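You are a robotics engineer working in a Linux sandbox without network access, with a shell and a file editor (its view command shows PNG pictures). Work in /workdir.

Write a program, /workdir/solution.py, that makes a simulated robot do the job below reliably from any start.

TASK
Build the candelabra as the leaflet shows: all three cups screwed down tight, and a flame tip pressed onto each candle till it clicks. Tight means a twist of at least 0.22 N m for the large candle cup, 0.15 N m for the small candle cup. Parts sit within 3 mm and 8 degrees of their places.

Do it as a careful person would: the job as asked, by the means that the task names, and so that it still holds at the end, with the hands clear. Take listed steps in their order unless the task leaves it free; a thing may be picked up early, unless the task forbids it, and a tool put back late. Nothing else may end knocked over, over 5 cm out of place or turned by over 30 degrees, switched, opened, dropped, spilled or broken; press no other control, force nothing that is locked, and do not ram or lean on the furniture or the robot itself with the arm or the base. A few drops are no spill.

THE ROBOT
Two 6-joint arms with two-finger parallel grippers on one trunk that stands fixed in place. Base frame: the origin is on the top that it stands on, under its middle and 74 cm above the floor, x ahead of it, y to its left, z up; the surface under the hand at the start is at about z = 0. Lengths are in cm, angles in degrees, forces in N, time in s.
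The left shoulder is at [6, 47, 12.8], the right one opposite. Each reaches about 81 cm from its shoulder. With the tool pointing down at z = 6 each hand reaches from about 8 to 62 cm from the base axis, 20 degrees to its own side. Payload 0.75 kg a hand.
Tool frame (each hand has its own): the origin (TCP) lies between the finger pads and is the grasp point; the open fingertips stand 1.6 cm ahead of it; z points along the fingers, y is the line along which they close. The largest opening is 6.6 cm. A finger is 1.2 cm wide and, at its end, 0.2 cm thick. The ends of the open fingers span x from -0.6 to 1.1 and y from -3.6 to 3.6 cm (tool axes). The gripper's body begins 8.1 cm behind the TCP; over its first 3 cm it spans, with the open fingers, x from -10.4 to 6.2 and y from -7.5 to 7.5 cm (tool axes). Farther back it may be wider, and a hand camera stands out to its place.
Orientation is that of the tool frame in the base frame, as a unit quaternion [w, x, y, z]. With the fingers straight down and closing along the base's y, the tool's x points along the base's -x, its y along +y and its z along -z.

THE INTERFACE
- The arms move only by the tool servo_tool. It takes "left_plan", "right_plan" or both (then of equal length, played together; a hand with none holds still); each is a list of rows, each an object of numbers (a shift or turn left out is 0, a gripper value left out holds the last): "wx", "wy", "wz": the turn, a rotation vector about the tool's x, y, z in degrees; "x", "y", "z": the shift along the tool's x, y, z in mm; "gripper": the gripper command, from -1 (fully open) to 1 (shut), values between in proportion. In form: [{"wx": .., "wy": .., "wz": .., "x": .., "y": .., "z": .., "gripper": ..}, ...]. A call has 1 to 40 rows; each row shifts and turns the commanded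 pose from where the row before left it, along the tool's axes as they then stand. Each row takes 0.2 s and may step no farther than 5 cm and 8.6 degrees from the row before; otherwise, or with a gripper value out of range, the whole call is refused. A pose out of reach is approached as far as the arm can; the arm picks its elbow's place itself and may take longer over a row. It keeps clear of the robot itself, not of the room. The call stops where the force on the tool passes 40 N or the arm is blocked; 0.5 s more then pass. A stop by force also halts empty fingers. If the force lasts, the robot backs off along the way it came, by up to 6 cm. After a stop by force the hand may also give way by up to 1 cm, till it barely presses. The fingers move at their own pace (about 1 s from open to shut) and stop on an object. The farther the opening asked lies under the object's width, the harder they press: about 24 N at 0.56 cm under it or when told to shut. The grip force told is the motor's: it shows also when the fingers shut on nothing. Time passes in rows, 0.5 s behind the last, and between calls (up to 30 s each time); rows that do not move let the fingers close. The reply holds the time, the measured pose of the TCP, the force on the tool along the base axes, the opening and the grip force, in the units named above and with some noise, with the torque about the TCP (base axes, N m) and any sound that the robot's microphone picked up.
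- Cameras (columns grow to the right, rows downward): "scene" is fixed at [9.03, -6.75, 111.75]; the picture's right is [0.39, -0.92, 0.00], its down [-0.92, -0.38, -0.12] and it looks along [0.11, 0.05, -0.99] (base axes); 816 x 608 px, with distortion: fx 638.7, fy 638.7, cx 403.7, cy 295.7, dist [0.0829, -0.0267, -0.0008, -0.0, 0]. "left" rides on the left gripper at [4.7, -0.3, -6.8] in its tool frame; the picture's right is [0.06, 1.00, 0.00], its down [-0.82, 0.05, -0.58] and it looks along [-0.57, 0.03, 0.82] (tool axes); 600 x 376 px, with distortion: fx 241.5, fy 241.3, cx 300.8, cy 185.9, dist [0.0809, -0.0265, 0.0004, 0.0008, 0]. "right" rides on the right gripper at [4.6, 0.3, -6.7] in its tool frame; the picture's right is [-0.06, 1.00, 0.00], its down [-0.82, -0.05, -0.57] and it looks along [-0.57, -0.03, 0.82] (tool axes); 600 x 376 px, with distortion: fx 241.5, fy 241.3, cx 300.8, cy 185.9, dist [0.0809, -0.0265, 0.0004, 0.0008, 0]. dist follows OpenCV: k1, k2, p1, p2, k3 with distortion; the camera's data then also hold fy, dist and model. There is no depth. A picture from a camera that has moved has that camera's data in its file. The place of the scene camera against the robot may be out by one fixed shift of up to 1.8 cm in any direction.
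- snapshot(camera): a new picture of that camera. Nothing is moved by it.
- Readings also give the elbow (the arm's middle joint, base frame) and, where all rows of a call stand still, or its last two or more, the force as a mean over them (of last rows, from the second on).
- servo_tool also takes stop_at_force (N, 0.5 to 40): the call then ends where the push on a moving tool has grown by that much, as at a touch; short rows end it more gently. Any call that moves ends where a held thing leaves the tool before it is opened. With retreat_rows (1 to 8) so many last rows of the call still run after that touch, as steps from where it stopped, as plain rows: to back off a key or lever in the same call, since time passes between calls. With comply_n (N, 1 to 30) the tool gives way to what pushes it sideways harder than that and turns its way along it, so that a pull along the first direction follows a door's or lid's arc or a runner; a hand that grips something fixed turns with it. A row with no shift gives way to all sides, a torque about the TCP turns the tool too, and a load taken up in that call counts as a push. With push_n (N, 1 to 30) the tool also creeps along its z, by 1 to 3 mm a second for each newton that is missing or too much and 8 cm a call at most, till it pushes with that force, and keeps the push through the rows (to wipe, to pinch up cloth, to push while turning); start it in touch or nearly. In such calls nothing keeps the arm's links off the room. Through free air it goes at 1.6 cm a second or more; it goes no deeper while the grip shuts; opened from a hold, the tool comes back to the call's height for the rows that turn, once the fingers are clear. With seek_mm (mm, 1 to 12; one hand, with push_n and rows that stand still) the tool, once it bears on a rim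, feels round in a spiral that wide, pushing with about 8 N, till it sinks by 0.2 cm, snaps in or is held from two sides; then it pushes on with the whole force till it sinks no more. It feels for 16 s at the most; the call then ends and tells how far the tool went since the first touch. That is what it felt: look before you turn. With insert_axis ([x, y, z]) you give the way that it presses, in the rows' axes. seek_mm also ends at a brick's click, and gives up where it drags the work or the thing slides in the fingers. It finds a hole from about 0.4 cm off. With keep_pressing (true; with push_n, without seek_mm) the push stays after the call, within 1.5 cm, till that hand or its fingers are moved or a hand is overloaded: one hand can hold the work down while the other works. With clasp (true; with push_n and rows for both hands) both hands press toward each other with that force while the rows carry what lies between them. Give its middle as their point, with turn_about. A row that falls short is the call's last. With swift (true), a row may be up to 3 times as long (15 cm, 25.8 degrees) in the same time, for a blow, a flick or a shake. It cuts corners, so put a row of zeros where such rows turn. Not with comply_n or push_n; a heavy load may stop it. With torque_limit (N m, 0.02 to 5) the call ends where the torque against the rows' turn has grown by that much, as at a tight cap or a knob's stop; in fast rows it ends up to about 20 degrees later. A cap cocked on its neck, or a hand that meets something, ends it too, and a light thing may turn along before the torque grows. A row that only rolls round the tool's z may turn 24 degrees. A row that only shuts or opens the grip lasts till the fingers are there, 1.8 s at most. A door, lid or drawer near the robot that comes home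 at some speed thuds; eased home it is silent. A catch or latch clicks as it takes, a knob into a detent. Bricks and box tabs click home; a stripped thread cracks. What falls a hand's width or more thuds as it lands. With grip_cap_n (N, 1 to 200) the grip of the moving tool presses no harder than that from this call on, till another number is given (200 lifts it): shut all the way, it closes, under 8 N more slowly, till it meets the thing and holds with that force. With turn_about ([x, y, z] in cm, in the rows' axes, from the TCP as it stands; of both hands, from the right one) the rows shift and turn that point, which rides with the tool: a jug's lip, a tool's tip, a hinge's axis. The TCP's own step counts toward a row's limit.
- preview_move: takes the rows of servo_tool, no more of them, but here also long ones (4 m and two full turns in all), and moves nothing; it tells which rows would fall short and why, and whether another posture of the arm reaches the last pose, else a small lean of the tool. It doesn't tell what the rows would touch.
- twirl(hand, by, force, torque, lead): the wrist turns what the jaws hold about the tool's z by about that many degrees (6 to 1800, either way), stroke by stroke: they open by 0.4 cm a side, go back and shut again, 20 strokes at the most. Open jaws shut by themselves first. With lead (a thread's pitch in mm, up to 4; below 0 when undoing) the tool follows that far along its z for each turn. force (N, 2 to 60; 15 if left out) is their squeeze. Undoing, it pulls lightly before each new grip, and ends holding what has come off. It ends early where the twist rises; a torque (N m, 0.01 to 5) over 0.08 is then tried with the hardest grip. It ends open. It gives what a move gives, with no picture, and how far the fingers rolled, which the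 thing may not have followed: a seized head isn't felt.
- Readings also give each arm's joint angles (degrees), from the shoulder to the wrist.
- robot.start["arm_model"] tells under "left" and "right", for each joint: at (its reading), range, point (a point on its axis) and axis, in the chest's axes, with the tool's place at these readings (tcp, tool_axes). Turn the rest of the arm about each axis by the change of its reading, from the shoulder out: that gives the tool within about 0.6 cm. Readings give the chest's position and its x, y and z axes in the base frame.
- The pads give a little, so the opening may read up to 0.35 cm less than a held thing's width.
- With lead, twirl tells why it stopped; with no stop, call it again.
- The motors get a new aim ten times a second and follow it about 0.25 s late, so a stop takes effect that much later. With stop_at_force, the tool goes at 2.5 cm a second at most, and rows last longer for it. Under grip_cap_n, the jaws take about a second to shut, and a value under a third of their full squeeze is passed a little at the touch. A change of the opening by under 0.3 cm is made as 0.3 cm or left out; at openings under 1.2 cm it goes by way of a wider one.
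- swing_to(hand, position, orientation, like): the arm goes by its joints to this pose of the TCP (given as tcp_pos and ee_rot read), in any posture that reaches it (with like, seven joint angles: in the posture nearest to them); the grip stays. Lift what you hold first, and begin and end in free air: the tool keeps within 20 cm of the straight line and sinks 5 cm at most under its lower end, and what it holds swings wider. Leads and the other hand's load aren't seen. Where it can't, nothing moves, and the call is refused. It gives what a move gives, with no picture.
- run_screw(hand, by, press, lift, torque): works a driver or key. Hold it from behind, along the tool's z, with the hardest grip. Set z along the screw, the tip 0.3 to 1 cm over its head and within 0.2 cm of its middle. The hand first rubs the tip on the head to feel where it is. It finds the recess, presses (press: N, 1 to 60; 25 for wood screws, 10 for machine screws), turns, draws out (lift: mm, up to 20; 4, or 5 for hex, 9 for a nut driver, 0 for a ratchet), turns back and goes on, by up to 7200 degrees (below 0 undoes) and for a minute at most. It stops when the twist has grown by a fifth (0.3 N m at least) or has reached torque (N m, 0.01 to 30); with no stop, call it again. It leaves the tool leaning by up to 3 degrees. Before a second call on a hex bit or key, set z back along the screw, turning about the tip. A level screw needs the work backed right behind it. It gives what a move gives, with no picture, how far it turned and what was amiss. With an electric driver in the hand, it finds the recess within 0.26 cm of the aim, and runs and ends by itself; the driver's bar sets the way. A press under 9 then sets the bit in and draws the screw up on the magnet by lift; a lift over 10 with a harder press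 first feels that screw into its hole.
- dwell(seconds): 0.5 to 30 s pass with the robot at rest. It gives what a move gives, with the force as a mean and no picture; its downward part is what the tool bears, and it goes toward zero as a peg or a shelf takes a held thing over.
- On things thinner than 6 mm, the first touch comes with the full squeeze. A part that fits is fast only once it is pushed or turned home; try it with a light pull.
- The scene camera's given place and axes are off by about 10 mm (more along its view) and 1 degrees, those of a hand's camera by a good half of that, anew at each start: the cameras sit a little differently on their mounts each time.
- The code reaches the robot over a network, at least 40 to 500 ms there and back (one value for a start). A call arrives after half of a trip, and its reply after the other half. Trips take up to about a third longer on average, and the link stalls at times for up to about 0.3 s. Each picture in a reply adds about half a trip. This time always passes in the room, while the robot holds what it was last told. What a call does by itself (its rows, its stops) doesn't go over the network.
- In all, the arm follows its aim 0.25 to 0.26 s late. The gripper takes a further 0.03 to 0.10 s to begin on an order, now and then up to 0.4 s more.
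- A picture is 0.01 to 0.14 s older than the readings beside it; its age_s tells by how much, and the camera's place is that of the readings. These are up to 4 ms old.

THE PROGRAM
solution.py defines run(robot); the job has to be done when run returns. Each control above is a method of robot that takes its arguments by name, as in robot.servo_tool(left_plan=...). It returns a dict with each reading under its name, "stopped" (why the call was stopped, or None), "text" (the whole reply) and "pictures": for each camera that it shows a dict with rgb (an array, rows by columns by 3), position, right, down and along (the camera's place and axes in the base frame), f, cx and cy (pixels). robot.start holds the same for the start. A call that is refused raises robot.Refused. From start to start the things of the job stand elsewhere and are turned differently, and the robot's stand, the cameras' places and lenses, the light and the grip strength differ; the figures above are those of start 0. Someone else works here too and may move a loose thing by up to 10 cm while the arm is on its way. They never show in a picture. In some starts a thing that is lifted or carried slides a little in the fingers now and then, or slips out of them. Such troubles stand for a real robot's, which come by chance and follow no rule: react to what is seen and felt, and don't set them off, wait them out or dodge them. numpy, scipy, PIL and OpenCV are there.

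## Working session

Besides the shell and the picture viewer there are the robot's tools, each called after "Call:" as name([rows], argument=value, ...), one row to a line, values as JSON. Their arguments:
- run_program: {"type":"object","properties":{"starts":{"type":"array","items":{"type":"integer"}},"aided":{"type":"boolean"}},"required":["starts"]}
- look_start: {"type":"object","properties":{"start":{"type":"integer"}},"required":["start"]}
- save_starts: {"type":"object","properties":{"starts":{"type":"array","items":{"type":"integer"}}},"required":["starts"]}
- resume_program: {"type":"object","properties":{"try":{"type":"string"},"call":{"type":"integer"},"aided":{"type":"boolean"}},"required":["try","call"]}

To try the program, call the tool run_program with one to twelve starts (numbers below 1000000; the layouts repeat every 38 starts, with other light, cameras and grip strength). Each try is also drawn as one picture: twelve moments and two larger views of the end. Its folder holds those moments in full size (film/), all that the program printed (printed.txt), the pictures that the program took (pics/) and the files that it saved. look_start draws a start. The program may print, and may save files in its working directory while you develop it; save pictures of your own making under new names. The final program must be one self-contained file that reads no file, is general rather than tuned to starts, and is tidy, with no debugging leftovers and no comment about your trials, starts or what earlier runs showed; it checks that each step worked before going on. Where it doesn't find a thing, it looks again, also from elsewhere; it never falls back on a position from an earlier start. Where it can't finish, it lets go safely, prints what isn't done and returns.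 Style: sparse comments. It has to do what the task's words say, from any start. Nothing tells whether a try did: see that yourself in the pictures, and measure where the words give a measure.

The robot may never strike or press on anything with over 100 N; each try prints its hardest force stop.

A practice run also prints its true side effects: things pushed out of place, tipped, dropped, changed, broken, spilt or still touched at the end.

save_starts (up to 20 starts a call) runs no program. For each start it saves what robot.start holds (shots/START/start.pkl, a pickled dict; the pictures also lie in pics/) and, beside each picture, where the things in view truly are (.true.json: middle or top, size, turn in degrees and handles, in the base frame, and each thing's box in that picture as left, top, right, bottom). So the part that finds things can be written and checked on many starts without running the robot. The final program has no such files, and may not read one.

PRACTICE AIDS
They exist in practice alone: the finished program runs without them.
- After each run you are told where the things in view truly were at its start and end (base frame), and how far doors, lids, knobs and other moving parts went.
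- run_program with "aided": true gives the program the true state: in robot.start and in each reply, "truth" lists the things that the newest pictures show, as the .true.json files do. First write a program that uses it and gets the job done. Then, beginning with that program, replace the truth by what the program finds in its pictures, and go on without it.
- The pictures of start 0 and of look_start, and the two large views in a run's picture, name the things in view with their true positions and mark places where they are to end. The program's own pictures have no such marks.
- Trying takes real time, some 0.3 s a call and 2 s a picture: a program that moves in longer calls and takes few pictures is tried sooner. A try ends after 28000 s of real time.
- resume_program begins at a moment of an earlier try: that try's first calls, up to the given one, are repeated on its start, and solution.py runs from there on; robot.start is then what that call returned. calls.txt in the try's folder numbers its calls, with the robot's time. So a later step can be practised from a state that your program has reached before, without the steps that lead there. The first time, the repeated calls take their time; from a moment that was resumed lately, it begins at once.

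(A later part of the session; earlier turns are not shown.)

```bash
cd /workdir; cat src/l_build.py
```

```text
# ---------------------------------------------------------------- building

# Per step: the kind, the index in the work of the part that carries it, its place there,
# how far over that place it meets its seat, and how far it may be left to slide by itself.
Step = collections.namedtuple('Step', 'kind host place lead fall', defaults=[0])
ROD, PITCH = 19.7, 0.125
STEPS = [Step(kind, 0, shift(z * Z), ROD - z, fall) for kind, z, fall in
         (('vase', 3, 5), ('bead', 7.8, 4), ('hub', 9.8, 3), ('upper column', 12.55, 0), ('large pan', 18.15, 0),
          ('large cup', 18.53, 0))]
STEPS += [Step('arm', 3, turn(Z * a) @ shift((SOCKET, 0, 0.3)), 2.45) for a in (0, 180)]
STEPS += [Step(kind, host, shift((STUD, 0, z)), 6.63 - z) for kind, z in (('small pan', 5.21), ('small cup', 5.59))
          for host in (7, 8)]
STEPS += [Step('candle', host, shift(1.62 * Z), 1.78, 0.3) for host in (11, 12, 6)]
STEPS += [Step('flame', host, shift(6.15 * Z), 0.57) for host in (13, 14, 15)]
BRACED = ('large cup', 'small pan', 'small cup', 'flame')
TORQUES = {'large cup': 0.22, 'small cup': 0.15}
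PLAY = {'arm': (0.04, 1, 1.5), 'candle': ((0.1, 0.1, 0.03), 1, 0)}


class Builder(Fetcher):
    def choose_site(self, foot):
        """Where the candelabra is to stand, its arms along x, so that both hands reach it and few parts are in the way."""
        options = []
        for x, y in [foot.pose[:2, 3], *corners(range(17, 28), [*range(-14, -5), *range(6, 15)])]:
            site = shift((x, y, 0)) @ turn(Z * -15 * np.sign(y))
            if cKDTree(self.fixed[:, :2]).query(footprint(site)[:, :2])[0].min() > 1:
                cost = len(self.in_the_way(site, foot)) + (abs(x - 22) / 4) ** 3 + (abs(abs(y) - 10) / 3.5) ** 3 + 0.7 * (y > 0)
                options.append((cost + 0.5 * (norm(site[:2, 3] - foot.pose[:2, 3]) > 0), site))
        return min(options, key=first)[1]

    def in_the_way(self, site, foot):
        tree = cKDTree(footprint(site)[:, :2])
        return [part for part in self.loose() if part is not foot and part.cloud()[:, 2].min() < 1
                and tree.query(part.cloud()[:, :2])[0].min() < 1.8]

    def prepare(self):
        """Clears the site and stands the foot on it."""
        foot = self.stock('foot')[0]
        self.site = self.choose_site(foot)
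        note('site', self.site[:3, 3], foot.pose[:3, 3], [p.kind for p in self.in_the_way(self.site, foot)])
        for part in sorted(self.in_the_way(self.site, foot), key=lambda p: -p.centre[2]):
            self.put_aside(part)
        if norm(foot.pose[:2, 3] - self.site[:2, 3]) > 1:
            self.set_down(self.fetch([foot], Seat(resting('foot', self.site[:3, 3]))))
        self.site = placed(self.site, foot.pose[:3, 3] * [1, 1, 0])
        foot.chain = [Var(level(self.site), (0.4, 0.4, 0.15), (0.5, 0.5, 2)), shift(-WAIST * Z)]
        self.work = [foot]

    def stock(self, kind):
        if not self.loose(kind):
            self.search(kind)
        if not self.loose(kind):
            raise Trouble(f'no {kind} is to be found')
        return self.loose(kind)

    def seat(self, step):
        place = self.work[step.host].pose @ step.place
        if step.kind == 'arm':
            return Seat([place], step.lead + 1, headings=SIDEWAYS)
        spins = [turn(Z * a) for a in (-5, 0, 5, 175, 180, 185)] if step.kind == 'hub' else SPINS
        return Seat([place @ spin for spin in spins], step.lead + 2.5, step.fall, (0,) if step.kind in TORQUES else TILTS)

    def bring(self, step):
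        """Fetches a part and starts it on its seat."""
        host = self.work[step.host]
        plan = self.fetch(self.stock(step.kind), self.seat(step))
        arm, place = plan.arm, inv(host.pose) @ plan.pose
        self.focus = plan.pose[:3, 3]
        (self.plug if step.kind == 'arm' else self.thread)(plan, host, place @ shift(step.lead * Z))
        arm.way_out = []
        self.work.append(arm.held)
        arm.held.mount(host, place, *PLAY.get(step.kind, (0.03, 0.4, 0)))
        return arm, plan.fall

    def brace(self, arm, load):
        """Holds the foot down with shut fingertips, away from the point where the other hand works."""
        foot, options = self.work[0].pose[:3, 3], []
        busy = np.vstack([pillar(*load[:2], 4, load[2], load[2] + 7), pillar(*load[:2], 10, load[2] + 7, load[2] + 18)])
        still = Space(arm, self.obstacles(self.work[0]), 0)
        moving = Space(arm, np.vstack([busy, self.other(arm).cloud()]), 0)
        for spot in foot + ring(3.9, 1.72, 1.4):
            for aside, tilt, roll in itertools.product((-35, 0, 35), (25, 35, 45), range(0, 360, 45)):
                T = placed(pointing(bearing(foot - spot) + aside, tilt, roll), spot) @ shift(-1.6 * Z)
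                cost = 0.04 * (spot - foot)[:2] @ (load - foot)[:2] + (tilt / 45) ** 2
                options += [(cost + strain(q) + 3 * (q[4] < 0), T, q) for q in arm.solutions(T)]
        best = np.inf, None, None
        for cost, T, q in sorted(options, key=first):
            if cost + 1.5 > best[0]:
                break
            above = shift(2.5 * Z) @ T
            room = min(still.gaps(T)[1], *still.gaps(above), still.forearm_gap(q), min(moving.gaps(above)) - 1,
                       moving.forearm_gap(q) - 2)
            if room > 1 and cost + 4.5 / min(room, 3) < best[0]:
                best = cost + 4.5 / min(room, 3), T, q
        _, T, q = best
        if T is None:
            raise Trouble(f'the {arm.name} hand finds no place to hold the foot down')
        arm.grip(0)
        self.go(arm, arm.posture(shift(2.5 * Z) @ T, q))
        arm.way_out = [shift(2.5 * Z) @ T]
        arm.creep(T, -Z, (1.7, 1, 0.5, 0.2, 0), 1.6 * Z)
        arm.press(-Z, 10, 15, keep_pressing=True)
        note('braced', arm, best[0], T, q)

    def thread(self, plan, host, mouth):
        """Starts a round part on its rod, or in its cup."""
        arm = plan.arm
        self.go(arm, arm.posture(shift(2.5 * Z) @ host.pose @ mouth @ inv(arm.hold), plan.put))
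        if arm.held.kind in BRACED:
            self.brace(self.other(arm), (host.pose @ mouth)[:3, 3])
        for _ in range(3):
            self.check_hold(arm)
            hover, sights = shift(2.5 * Z) @ host.pose @ mouth @ inv(arm.hold), []
            for T in self.viewpoints(arm, hover, (host.pose @ mouth)[:3, 3]):
                arm.slide(T)
                sights.append(self.look(arm))
            self.gauge(arm, sights, (host.pose @ mouth)[:3, 3])
            target, point = host.pose @ mouth, arm.hold[:3, 3]
            goal, way = target @ inv(arm.hold), -target[:3, 2]
            sway = arm.sway(goal, way, point)
            arm.slide(shift(-2.5 * way) @ placed(turn(2.5 * sway) @ target, target[:3, 3]) @ inv(arm.hold))
            arm.way_out = [arm.pose]
            depth = -arm.creep(goal, way, np.r_[2.15, 1.8, 1.5, np.arange(1.2, -0.81, -0.25)], point, 0.3, 0.4, sway)
            note('entered', arm, depth)
            if depth < 0.3 and not self.link.clicks:
                note('reply', arm.press(way, 5, seek_mm=4))
                depth = -arm.error(goal, point)[0] @ way
                note('entered', arm, depth)
            if depth >= 0.3 or self.link.clicks:
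                return
            self.back_out(arm)
        raise Trouble(f'the {arm.held.kind} does not go on')

    def plug(self, plan, hub, mouth):
        """Starts a candle arm's peg in its socket: in from the side, under the pan, with the other hand watching."""
        arm, watcher = plan.arm, self.other(plan.arm)

        def tool(out, up):
            return hub.pose @ mouth @ shift((out, 0, up)) @ inv(arm.hold)

        def watch(unlike):
            patch = np.vstack([corners((-0.4, 0.4), (-0.4, 0.4), (0.1, 1, 2.5)), ring(2.6, 0.1, 2) - SOCKET * X])
            swept = [apply(tool(0, up) @ inv(arm.pose), arm.cloud()) for up in (0.8, -2.4)]
            self.go(watcher, self.vantage(watcher, apply(hub.pose @ mouth, patch), swept, unlike))

        def measure(*earlier):
            sights = [self.look(arm), self.look(watcher), *earlier]
            self.check_hold(arm, sights[0])
            self.gauge(arm, sights, (hub.pose @ mouth)[:3, 3])
            return twist(inv(hub.pose @ mouth) @ arm.pose @ arm.hold)

        self.go(arm, arm.posture(tool(3.5, 1.1), plan.put))
        watcher.grip(WIDEST)
        watch(apply(hub.pose @ mouth, 9 * X))
        measure()
        arm.way_out = [tool(0.3, 0.9), tool(3.5, 1.1)]
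        arm.slide(tool(1.5, 1.1), pace=0.7)
        for count in range(4):
            arm.slide(tool(0.1, 1.1), 0.15, 0.5)
            earlier = [self.look(watcher)] if count else []
            if earlier:
                watch(earlier[0].pose[:3, 3])
            note('peg', measure(*earlier))
            point = arm.hold[:3, 3]
            arm.creep(tool(0, 0), -Z, (0.7, 0.6, 0.5, 0.4, 0.3, 0.15, 0, -0.2, -0.4, -0.6), point, 0.1, 0.3)
            for _ in range(3):
                peg = measure()
                note('peg', peg)
                note('entered', arm, -peg[2])
                if peg[2] < -0.3 and norm(peg[:2]) < 0.25 and norm(peg[3:5]) < 4:
                    return
                if norm(peg[:2]) > 0.4 or norm(peg[3:]) > 6:
                    break
                point = arm.hold[:3, 3]
                arm.feel(tool(0, 0), point)
                arm.creep(tool(0, 0), -Z, arm.error(tool(0, 0), point)[0] @ -Z - np.array([0.15, 0.3, 0.5]), point, 9, 0.1)
            arm.creep(shift(0.9 * Z) @ arm.pose, Z, (0.7, 0.5, 0.25, 0, 0), point)
        raise Trouble('the peg does not go into its socket')

    def back_out(self, arm):
        while arm.way_out:
            arm.slide(arm.way_out.pop(0), pace=0.7)

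    def take_again(self, step, part):
        """Grips a part that is on its seat but not yet home."""
        seat = self.seat(step)
        plan = cheapest(self.choosers(part), part.pose, Seat([part.pose], 0, 0, seat.tilts, seat.headings))
        if plan is None:
            raise Trouble(f'neither hand can take the {part.kind} where it sits')
        self.take(plan, part)
        if step.kind in BRACED:
            self.brace(self.other(plan.arm), part.pose[:3, 3])
        return plan.arm, step.fall and 1

    def height(self, arm, step):
        """How far the held part is over its place."""
        return (inv(self.work[step.host].pose @ step.place) @ arm.pose @ arm.hold)[2, 3]

    def slide_home(self, arm, step, fall):
        place = self.work[step.host].pose @ step.place
        place = placed(aligned(arm.pose @ arm.hold, place[:3, 2]), place[:3, 3]) if step.kind != 'arm' else place
        for lean in (1, 1.5, 2, 2, 2.5, 2.5):
            if self.height(arm, step) < fall + 0.2:
                return
            heights = np.r_[np.arange(self.height(arm, step) - 0.6, fall + 0.5, -0.6), fall + 0.25, fall + 0.05]
            if self.lower(arm, place, heights, 99, 0.6 if step.host else 1.0, 0.3) > fall + 0.2:
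                note('stuck', self.height(arm, step), arm.link.readings[arm.name + '_force'])
                arm.rock(apply(arm.hold, Z), lean)
            note('down', self.height(arm, step))

    def regrip(self, arm, axis):
        """Lets go of the cup, turns the wrist back, and grips again on the cup's axis."""
        arm.grip(gape(arm.held.kind, 1.4))
        arm.roll(-150 - arm.joints[5], 20)
        goal = placed(aligned(arm.pose, -Z), axis)
        for _ in range(5):
            gap, angle = arm.error(goal, Z)
            if norm(gap[:2]) < 0.08 and abs(gap[2]) < 0.2:
                break
            arm.push(0.7 * gap, 0.4 * angle)
        note('regrip', 10 * gap, angle)
        arm.grip(0)
        if not arm.holds(arm.held):
            raise Trouble(f'the fingers missed the {arm.held.kind}')

    def tighten(self, arm, needed):
        """Turns on by little steps. True once the wrist's torque is well over what is needed, or stays over it."""
        torques = [0]
        while len(torques) < 30 and arm.joints[5] < 168:
            arm.roll(2, 3)
            torques.append(arm.torque)
            note('fine', arm, needed)
            if min(torques[-2:]) > needed + 0.14 or sum(torque > needed + 0.06 for torque in torques) >= 12:
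                arm.roll(-2, 3)
                return True
        return False

    def screw(self, arm, step):
        """Turns the held cup down, stroke by stroke, until it takes its torque beyond the wrist's own friction."""
        idle, turned = [], 0
        for _ in range(10):
            start = arm.joints[5]
            if start < 120 and arm.roll(150 - start, 12 if turned < 950 else 6, 0.25, torque_limit=0.1):
                idle.append(arm.torque)
            elif start < 120 and self.tighten(arm, TORQUES[step.kind] + np.median(idle or [0.15])):
                return
            turned += arm.joints[5] - start
            note('stroke', turned, idle)
            height = GRIPS[step.kind].point[2] + 0.8 + max(0, 0.45 - turned * PITCH / 360)
            self.regrip(arm, apply(self.work[step.host].pose @ step.place, height * Z))
        raise Trouble(f'the {step.kind} does not get tight')

    def snap(self, arm):
        """Presses the held flame on, harder and harder, till it clicks."""
        for force in (8, 14, 20, 26):
            if self.link.clicks:
                return
            note('reply', arm.press(-Z, force, 6))
            note('entered', arm, force)
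        if not self.link.clicks:
            raise Trouble('the flame does not click')

    def confirm(self, arm, step, part):
        """Looks whether the part sits in its place."""
        link, nominal = part.chain[-1], part.chain[-1].prior
        patch = apply(part.pose, CLOUDS[part.kind].clip(None, [99, 99, 2.5 + 4 * (part.kind == 'arm')])[::7])
        arm.grip(WIDEST) if self.space(arm).room(arm.joints) > 2 else None
        self.go(arm, self.vantage(arm, part.centre + 1.3 * (patch - part.centre)))
        arm.grip(WIDEST)
        sight, best = self.look(arm), (0, nominal)
        with spreads([link], np.array([1, 1, 10, 2, 2, 1])):
            for height in np.arange(0, step.lead, 0.5):
                link.T = link.prior = nominal @ shift(height * Z)
                best = max(best, (self.gauge(arm, [sight], part.centre).get(part, 0), link.T), key=first)
                if best[0] > 0.55:
                    break
        score, link.T = best
        link.prior, error = nominal, twist(inv(nominal) @ link.T)
        note('confirm', part, score, error)
        if score < 0.4:
            self.work.remove(part)
            self.parts.remove(part)
            raise Trouble(f'the {part.kind} is not on its seat')
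        if error[2] > 0.2:
            link.prior, part.fast = link.T, False
            raise Trouble(f'the {part.kind} sits {error[2]:.1f} cm too high')

    def fit(self, number):
        """Does one step of the leaflet, or what is left of it."""
        step, arm = STEPS[number - 1], self.arms[int(self.site[1, 3] < 0)]
        self.link.clicks = 0
        if len(self.work) == number or not self.work[number].fast:
            arm, fall = self.bring(step) if len(self.work) == number else self.take_again(step, self.work[number])
            if step.kind in TORQUES:
                self.screw(arm, step)
            elif step.kind == 'flame':
                self.snap(arm)
            else:
                self.slide_home(arm, step, fall)
            arm.held.fast = step.kind in ('flame', *TORQUES)
            self.release(arm)
            self.back_out(self.other(arm))
        part = self.work[number]
        part.chain[-1].prior = part.chain[-1].T = placed(part.chain[-1].prior, step.place[:3, 3])
        if step.kind in ('hub', *TORQUES):
            self.overlook(arm)
        self.confirm(arm, step, part)

    def let_go(self):
        """Empties the hands without dropping anything, and draws them back."""
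        for arm in sorted(self.arms, key=lambda arm: not arm.held):
            arm.forget_aim()
            if arm.held in self.work:
                self.release(arm)
            elif arm.held and arm.opening < max(0.3, GRIPS[arm.held.kind].width - 0.9):
                self.parts.remove(arm.held)
                arm.held = None
            elif not arm.held and arm.way_out and arm.opening > 0.3:
                arm.grip(min(arm.opening + 1.5, WIDEST))
            self.back_out(arm)
        for arm in self.arms:
            if arm.held:
                self.rest(self.other(arm))
                self.put_aside(arm.held, arm)

    def attempt(self, action, *arguments):
        for count in range(6):
            try:
                if count:
                    self.let_go()
                    self.search()
                return action(*arguments)
            except Trouble as trouble:
                print(f'Trouble: {trouble}.')
                note('trouble', self, trouble)
        raise Trouble('it went wrong too often')


def run(robot):
    builder, done = Builder(robot), 0
    try:
        builder.survey()
        note('checkpoint', builder, 'survey')
        builder.attempt(builder.prepare)
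        for number in range(1, len(STEPS) + 1):
            note('checkpoint', builder, 'step')
            builder.attempt(builder.fit, number)
            done = number
    except Trouble as trouble:
        print(f'Giving up: {trouble}. Not fitted: {", ".join(step.kind for step in STEPS[done:])}.')
        with contextlib.suppress(Trouble):
            builder.let_go()
    for arm in builder.arms:
        with contextlib.suppress(Trouble):
            builder.rest(arm)
    if done == len(STEPS):
        print('The candelabra is built.')
```

```bash
cd /workdir; cat src/g_find.py src/b_shapes.py
```

```text
# ---------------------------------------------------------------- finding the parts

RACK = 2.1
RACKED = {'large pan': 2.03, 'small pan': 2.03, 'flame': 2.2}
COMPASS = ring(1, 0, np.pi / 8)[:, :2]
CENTRES = {kind: (cloud.min(0) + cloud.max(0)) / 2 for kind, cloud in CLOUDS.items()}
SKINS = {kind: thinned(np.vstack([apply(T, shape.cloud) for shape, T in shapes if shape.tone == BRASS]), 0.6)
         for kind, shapes in SHAPES.items() if kind not in ('foot', 'candle')}


class Part:
    def __init__(self, kind, pose):
        self.kind, self.fast = kind, False
        self.lay(pose, False)

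    def lay(self, pose, steady=True):
        """The part lies loose. If it is known how it rests, it can only shift and spin."""
        middle = CENTRES[self.kind]
        low = apply(pose, CLOUDS[self.kind])[:, 2].min()
        upright = abs(pose[2, 2]) > 0.9999 and self.kind != 'arm'
        rise, lean = (0.03 if low < 0.01 or self.kind in RACKED else 0.15, 0.2) if upright else (0.06, 1) if steady else (0.4, 20)
        spin = 20 * (self.kind == 'hub' or not upright)
        self.chain = [Var(shift(apply(pose, middle)), (1.5, 1.5, rise), (lean, lean, spin)), placed(pose, 0), shift(-middle)]

    def mount(self, host, offset, play, lean, spin):
        self.chain = host.chain + [Var(offset, play, (lean, lean, spin))]

    def ground(self):
        """Sets a part that is nearly on the table, or on its rack, right down on it."""
        pose = self.pose
        if abs(pose[2, 2]) > 0.997 and self.kind != 'arm':
            pose = aligned(pose, Z * np.sign(pose[2, 2]))
        low = apply(pose, CLOUDS[self.kind])[:, 2].min()
        floor = 0 if low < 0.6 else RACKED.get(self.kind, low) if abs(low - RACK) < 0.5 else low
        self.lay(shift((floor - low) * Z) @ pose)

    @property
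    def pose(self):
        return resolve(self.chain)[0]

    @property
    def centre(self):
        return apply(self.pose, CENTRES[self.kind])

    def cloud(self):
        return apply(self.pose, CLOUDS[self.kind])

    def body(self, margin=None):
        return Body(SHAPES[self.kind], self.chain, margin)


class Spot:
    """A patch of a picture that may be a part."""

    def __init__(self, sight, pixels, height, clipped):
        self.sight, self.pixels, self.clipped = sight, pixels, clipped
        self.middle = (pixels.min(0) + pixels.max(0)) / 2
        self.place = sight.on_plane(self.middle, height)
        ray = self.place - sight.pose[:3, 3]
        self.far, self.steep = norm(ray), -unit(ray)[2]
        self.scale = ray @ sight.pose[:3, 2] / sight.focal[0]
        self.area = len(pixels) * self.scale ** 3 * sight.focal[0] / self.far
        self.worth = self.steep / self.far * (0.3 if clipped else 1) * min(self.area, 6) ** 0.5

    def usable(self):
        return self.steep > 0.45 and self.far < 55 and -6 < self.place[0] < 70 and -66 < self.place[1] < 56


def table_colour(sights):
    samples, grid = [], corners(range(6, 50, 2), range(-50, 42, 2), [0])
    for sight in sights:
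        seen = grid[sight.sees(grid)]
        samples += list(sample(sight.smooth, sight.project(seen)[None])[0]) if len(seen) else []
    return np.median(np.log(np.array(samples) + 4), 0)


def tints(sight):
    """How much brighter, redder and bluer than the table each pixel is."""
    red, green, blue = np.moveaxis(np.log(sight.smooth + 4) - sight.arm.table, 2, 0)
    return green, red - green, blue - green


def covered(sight, bodies, grow):
    mask, camera = np.zeros(sight.rgb.shape[:2], np.uint8), sight.pose
    for body in bodies:
        T = body.pose
        for shape, offset in body.shapes:
            points = apply(T @ offset, shape.cloud)
            points = points[unit(points - camera[:3, 3]) @ camera[:3, 2] > 0.3]
            if len(points) > 2:
                cv2.fillConvexPoly(mask, cv2.convexHull(sight.project(points, camera).round().astype(np.int32)), 1)
    return cv2.dilate(mask, np.ones((2 * grow + 1,) * 2, np.uint8)) > 0


def patches(mask, bridge=1):
    labels = ndimage.label(cv2.dilate(mask.astype(np.uint8), np.ones((bridge, bridge))), np.ones((3, 3)))[0] * mask
    return [np.argwhere(labels[box] == k + 1)[:, ::-1] + [box[1].start, box[0].start]
            for k, box in enumerate(ndimage.find_objects(labels))]


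def brass_mask(sight):
    bright, red, blue = tints(sight)
    yellow = (bright > -1.5) & (red < 0.12 - 0.45 * blue)
    glint = (bright - cv2.morphologyEx(bright, cv2.MORPH_OPEN, np.ones((17, 17))) > 0.15) & (bright > 0.1)
    fringe = (yellow & (blue < -0.16) & (bright > -0.2)) | (glint & (red < -0.06))
    mask = ndimage.binary_dilation(yellow & (blue < -0.27), iterations=6, mask=fringe)
    return ndimage.binary_fill_holes(cv2.morphologyEx(mask.astype(np.uint8), cv2.MORPH_CLOSE, np.ones((3, 3))))


def brass_votes(sight, known):
    """1 on brass, -1 on other things and 0 on what is known or in the way."""
    blocked = covered(sight, [b for b in sight.bodies if b.margin is not None] + [p.body() for p in known], 2)
    blocked[[0, -1]] = blocked[:, [0, -1]] = True
    return np.where(blocked, 0, 2.0 * ndimage.binary_dilation(brass_mask(sight)) - 1).astype(np.float32)


def brass_spots(sight, known=()):
    blocked = covered(sight, [b for b in sight.bodies if b.margin is not None] + [p.body() for p in known], 2)
    mask = brass_mask(sight) & ~blocked
    blocked[[0, -1]] = blocked[:, [0, -1]] = True
    sight.astray = ndimage.distance_transform_edt(~(mask | blocked)).astype(np.float32)
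    beside = ndimage.binary_dilation(blocked)
    spots = [Spot(sight, P, 2.0, beside[P[:, 1], P[:, 0]].any()) for P in patches(mask, 3) if len(P) > 25]
    return [spot for spot in spots if spot.usable() and 0.9 < spot.area < 160]


def wick_spots(sight, known=()):
    """Small black dots on ivory, as the pin on a candle's top."""
    bright, _, blue = tints(sight)
    around = cv2.morphologyEx(bright, cv2.MORPH_CLOSE, np.ones((15, 15)))
    blocked = covered(sight, [b for b in sight.bodies if b.margin is not None] + [p.body() for p in known], 1)
    spots = []
    for P in patches((around - bright > 0.45) & ~blocked):
        if 3 < len(P) < 250:
            spot = Spot(sight, P, 6.5, False)
            if spot.usable() and 0.12 < spot.area < 0.7 and (around - bright)[P[:, 1], P[:, 0]].max() > 0.8:
                rim = sight.project(ring(0.75, -0.4, 0.3) + spot.place)[None]
                if np.percentile(sample(blue, rim), 30) > -0.02 and np.percentile(sample(bright, rim), 20) > -0.45:
                    spots.append(spot)
    return spots


def grouped(spots, radius):
    """Spots from different sights that lie on one thing, the best first."""
    groups = []
    for spot in sorted(spots, key=lambda s: -s.worth):
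        home = next((g for g in groups if norm(g[0].place - spot.place) < radius), None)
        if home is None:
            groups.append([spot])
        elif all(other.sight is not spot.sight for other in home):
            home.append(spot)
    return groups


def attitudes(kind, fallen):
    if kind != 'arm':
        return [turn(X * 180)] + [turn(Z * a) @ turn(X * 90) for a in range(0, 360, 20)] if fallen else [np.eye(4)]
    return [turn(Z * a) @ turn(Y * pitch) @ turn(X * roll) for a in range(0, 360, 30)
            for pitch in (-30, 0, 30) for roll in range(0, 360, 45)]


def mismatch(kind, poses, spots):
    """How far, in cm, a part at each pose is off the brass, and the spots are off the part."""
    points = np.einsum('nij,mj->nmi', poses[:, :3, :3], SKINS[kind]) + poses[:, None, :3, 3]
    misses = []
    for spot in spots:
        pixels = spot.sight.project(points)
        slip = (spot.middle - (pixels.min(1) + pixels.max(1)) / 2).clip(-2.5, 2.5) * (not spot.clipped)
        pixels += slip[:, None]
        short = ((spot.pixels @ COMPASS.T).max(0) - (pixels @ COMPASS.T).max(1)) * spot.scale
        astray = sample(spot.sight.astray, pixels).mean(1) * spot.scale
        extent = abs(short.clip(0 if spot.clipped else -0.7, 0.7)).mean(1)
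        misses.append(np.minimum(extent * (0.4 if kind == 'arm' else 1) + 3 * astray, 0.9) + 0.3 * astray
                      + 0.1 * norm(slip, axis=1) * spot.scale)
    return np.mean(misses, 0)


def guesses(kind, spots, fallen):
    """The poses of a part that best match the spots, each after its mismatch."""
    poses = np.array(attitudes(kind, fallen) * 2)
    points = np.einsum('nij,mj->nmi', poses[:, :3, :3], SKINS[kind])
    middle = (points.min(1) + points.max(1)) / 2
    floor = np.repeat([0, 1.0 if kind == 'arm' else RACK], len(poses) // 2)
    height = floor + middle[:, 2] - points[..., 2].min(1)
    eye, ray = spots[0].sight.pose[:3, 3], spots[0].sight.rays(spots[0].middle)
    poses[:, :3, 3] = eye + ray * ((height - eye[2]) / ray[2])[:, None] - middle
    dice, free = np.random.default_rng(0), kind == 'arm'
    poses = poses[mismatch(kind, poses, spots).argsort()[:24 if free else 3]]
    for spread in (0.8, 0.7, 0.6, 0.5, 0.4, 0.3, 0.25, 0.2, 0.15) if free else (0.4, 0.2):
        jitter = dice.normal(size=(23, 6)) * spread * [1, 1, free, 17 * free, 17 * free, 17 * free]
        nudges = np.array([np.eye(4)] + [motion(v) for v in jitter])
        pivots = np.array([shift(apply(T, CENTRES[kind])) for T in poses])[:, None]
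        tries = pivots @ nudges @ np.linalg.inv(pivots) @ poses[:, None]
        misses = mismatch(kind, tries.reshape(-1, 4, 4), spots).reshape(len(poses), -1)
        poses = tries[np.arange(len(poses)), misses.argmin(1)]
    return list(zip(misses.min(1), poses))


def settle(part, sights, reaches=(7, 5, 4, 3, 2, 1.5, 1.5), others=()):
    """Fits one part in some sights and tells how well it matches."""
    if not sights:
        return 0
    body = part.body()
    views = [sight.showing([body] + [other.body(0) for other in others]) for sight in sights]
    if part.kind == 'hub' and abs(part.pose[2, 2]) > 0.9:
        part.chain[-1] = part.chain[-1] @ turn(Z * socket_bearing(part.pose, sights))
    return Fit(views, reaches).score()


def socket_bearing(pose, sights):
    angles = np.arange(-90, 90, 4)
    holes = np.array([apply(pose @ turn(Z * a), corners((-SOCKET, SOCKET), (-0.2, 0.2), [2.75])) for a in angles])
    return angles[sum(np.log(sample(s.smooth, s.project(holes)) + 4).sum((1, 2)) for s in sights).argmin()]


def candidates(sights, kinds, known, fallen=False):
    """Parts that could be the unexplained things in the sights, each after its score."""
    guessed, found = [], []
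    if 'candle' in kinds:
        for group in grouped([spot for sight in sights for spot in wick_spots(sight, known)], 1.5):
            guessed.append((0, 'candle', shift(group[0].place * [1, 1, 0])))
    kinds = sorted(set(kinds) & set(SKINS))
    for group in grouped([spot for sight in sights for spot in brass_spots(sight, known)] if kinds else [], 3.2):
        options = [sorted(((miss, kind, T) for miss, T in guesses(kind, group[:4], fallen)), key=first)[:3] for kind in kinds]
        guessed += itertools.chain(*sorted(options, key=lambda best: best[0][0])[:5])
    slack = [(sight.hand[-1], sight.hand[-1].T) for sight in sights]
    for miss, kind, T in guessed:
        if miss < 0.8:
            part = Part(kind, T)
            score = settle(part, best_views(sights, part.centre)) - 0.25 * miss
            found += [(score, part)] * bool(-0.6 < part.cloud()[:, 2].min() < RACK + 0.8)
            for var, before in slack:
                var.T = before
    return found


def identify(sights, wanted, known, passes=(False, False, True)):
    """Finds as many of the kinds wanted as the sights show, taking them off the list."""
    parts = []
    for fallen in passes:
        for score, part in sorted(candidates(sights, wanted, known + parts, fallen) if wanted else [], key=first)[::-1]:
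            if score > 0.5 and part.kind in wanted and all(norm(part.centre - p.centre) > 2.2 for p in known + parts):
                wanted.remove(part.kind)
                parts.append(part)
    return parts


def best_views(sights, point, count=4):
    views = [s for s in sights if s.sees(point + corners((-1, 1), (-1, 1), [0])).all()]
    return sorted(views, key=lambda s: norm(s.pose[:3, 3] - point))[:count]


def finger_sight(arm, sights):
    """The open fingers against a background blended from many sights."""
    view = copy.copy(sights[0])
    view.smooth = np.percentile([sight.smooth for sight in sights], 70, axis=0).astype(np.float32)
    view.chain = [arm.mount]
    view.bodies = [Body(fingers(WIDEST, FINGERS[:1]), []), Body(fingers(WIDEST, FINGERS[1:]), [], 0.05)]
    return view


def bundle(sights, parts, extra, reaches):
    views = []
    for sight in sights:
        near = [part.body() for part in parts if norm(part.centre - sight.pose[:3, 3]) < 55]
        views.append(sight.showing(near))
    return Fit(views + extra, reaches)
# ---------------------------------------------------------------- shapes
# edges() gives rows of: point, tangent, outward direction, 1 if on the silhouette.
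# A tone weighs log red, green and blue so that the material stands out from the table.

BRASS, IVORY, DARK, STEEL = (0, 120, -120), (-200, 0, 200), (-20, -20, -20), (0, 0, 0)


class Lathe:
    """A body turned about z from an anticlockwise (radius, height) profile."""

    def __init__(self, profile, tone=BRASS):
        self.profile, self.tone = np.array(profile, float), tone
        self.next = np.roll(self.profile, -1, 0)
        self.tangent = unit(self.next - self.profile)
        self.normal = self.tangent[:, ::-1] * [1, -1]
        (_, self.low), (self.radius, self.high) = self.profile.min(0), self.profile.max(0)
        section = np.zeros((int((self.high - self.low) * 100) + 21, int(self.radius * 100) + 11), np.uint8)
        cv2.fillPoly(section, [np.round((self.profile - [0, self.low - 0.1]) * 1600).astype(np.int32)], 1, shift=4)
        self.section = cv2.erode(section, np.ones((5, 5), np.uint8)) > 0
        rings = np.vstack([self.profile] + [along(a, b, 0.7) for a, b in zip(self.profile, self.next)])
        self.cloud = thinned(np.vstack([ring(r, z, 0.3) for r, z in rings]), 0.45)

    def edges(self, eye, step):
        far, side = np.hypot(eye[0], eye[1]) + 1e-9, np.arctan2(eye[1], eye[0])
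        rows = []
        for a, b, t, n, m in zip(self.profile, self.next, self.tangent, self.normal, np.roll(self.normal, 1, 0)):
            if a[0] > 0:
                c, s, _ = ring(1, 0, min(step / a[0], 0.5)).T
                gap = eye[0] * c + eye[1] * s - a[0]
                before, after = (k[0] * gap + k[1] * (eye[2] - a[1]) > 0 for k in (m, n))
                rim = (before != after) & (m[0] * n[1] > m[1] * n[0])
                keep = rim | (before & after & (m @ n < 0.6))
                out, one = unit(m + n), np.ones_like(c)
                rows.append(np.column_stack([a[0] * c, a[0] * s, a[1] * one, -s, c, 0 * one,
                                             out[0] * c, out[0] * s, out[1] * one, rim])[keep])
            graze = (n[0] * a[0] - n[1] * (eye[2] - a[1])) / (n[0] * far) if n[0] > 0.01 else 1
            if abs(graze) < 1:
                r, z = along(a, b, step).T
                for angle in (side + np.arccos(graze), side - np.arccos(graze)):
                    c, s = np.cos(angle), np.sin(angle)
                    rest = [t[0] * c, t[0] * s, t[1], n[0] * c, n[0] * s, n[1], 1]
                    rows.append(np.column_stack([r * c, r * s, z, np.tile(rest, (len(r), 1))]))
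        return np.vstack(rows)

    def hides(self, points, eye):
        d = unit(eye - points)
        a = (d[:, :2] ** 2).sum(1) + 1e-9
        b = (d[:, :2] * points[:, :2]).sum(1)
        root = np.sqrt(np.maximum(b * b - a * ((points[:, :2] ** 2).sum(1) - self.radius ** 2), 0))
        slab = np.sort((np.array([self.low, self.high]) - points[:, 2:]) / (d[:, 2:] + 1e-9), 1)
        first = np.maximum(np.maximum((-b - root) / a, slab[:, 0]), 0.04)
        last = np.minimum(np.minimum((root - b) / a, slab[:, 1]), norm(eye - points, axis=1))
        hit = last > first
        t = np.linspace(first[hit], last[hit], 32).T
        P = points[hit, None] + d[hit, None] * t[..., None]
        hit[hit] = self.section[((P[..., 2] - self.low) * 100 + 10.5).astype(int),
                                (np.hypot(P[..., 0], P[..., 1]) * 100 + 0.5).astype(int)].any(1)
        return hit


class Hull:
    """A convex body round some points."""

    def __init__(self, points, tone=BRASS):
        self.points, self.tone = np.array(points, float), tone
        hull, self.box = ConvexHull(self.points), (self.points.min(0)[:, None], self.points.max(0)[:, None])
        self.planes = np.unique(hull.equations.round(6), axis=0)
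        self.creases = []
        for i, j in ((i, j) for i, row in enumerate(hull.neighbors) for j in row if j > i):
            m, n = hull.equations[[i, j], :3]
            if m @ n < 0.99999:
                self.creases.append((*self.points[np.intersect1d(hull.simplices[i], hull.simplices[j])], m, n))
        self.cloud = np.vstack([self.points] + [along(a, b, 1.0) for a, b, _, _ in self.creases])

    def edges(self, eye, step):
        rows = [np.zeros((0, 10))]
        for a, b, m, n in self.creases:
            front = int(m @ (eye - a) > 0) + int(n @ (eye - a) > 0)
            if front == 1 or (front == 2 and m @ n < 0.8):
                P = along(a, b, step)
                rows.append(np.column_stack([P, np.tile([*unit(b - a), *unit(m + n), front == 1], (len(P), 1))]))
        return np.vstack(rows)

    def distance(self, points):
        """A lower bound on the distance to the nearest of some points, given as three rows."""
        faces = (self.planes[:, :3] @ points + self.planes[:, 3:]).max(0)
        outside = np.sqrt(((points - points.clip(*self.box)) ** 2).sum(0))
        return np.where(faces > 0, np.maximum(faces, outside), faces).min(initial=99)

    def hides(self, points, eye, margin=-0.01):
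        start = points @ self.planes[:, :3].T + self.planes[:, 3] - margin
        rate = (eye - points) @ self.planes[:, :3].T + 1e-12
        t = -start / rate
        return np.where(rate < 0, t, 0).max(1).clip(0) < np.where(rate > 0, t, 1).min(1).clip(None, 1)


class Tube:
    """A round bar bent along a line of points."""

    def __init__(self, line, radius, tone=BRASS):
        self.line, self.radius, self.tone = np.array(line, float), radius, tone
        self.core = self.spine(0.15)[0]
        self.cloud = np.vstack([self.core[::3] + d * radius for d in (X, -X, Y, -Y, Z, -Z)])

    def spine(self, step):
        runs = [(along(a, b, step), unit(b - a)) for a, b in zip(self.line, self.line[1:])]
        return np.vstack([P for P, _ in runs]), np.vstack([np.tile(t, (len(P), 1)) for P, t in runs])

    def edges(self, eye, step):
        P, t = self.spine(step)
        n = unit(np.cross(t, eye - P))
        return np.vstack([np.column_stack([P + s * n * self.radius, t, s * n, np.ones(len(P))]) for s in (1, -1)])

    def hides(self, points, eye):
        d = unit(eye - points)
        t = d @ self.core.T - (d * points).sum(1, keepdims=True)
        miss = (self.core ** 2).sum(1) - 2 * points @ self.core.T + (points ** 2).sum(1, keepdims=True) - t * t
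        return ((t > 0) & (miss < (self.radius - 0.02) ** 2)).any(1)


def ring(radius, z, step):
    angle = np.linspace(0, 2 * np.pi, max(1, int(np.ceil(2 * np.pi * radius / step))), endpoint=False)
    return np.column_stack([radius * np.cos(angle), radius * np.sin(angle), np.full(len(angle), z)])


def thinned(points, cell):
    return points[np.unique(np.floor(points / cell + 0.5), axis=0, return_index=True)[1]]
```

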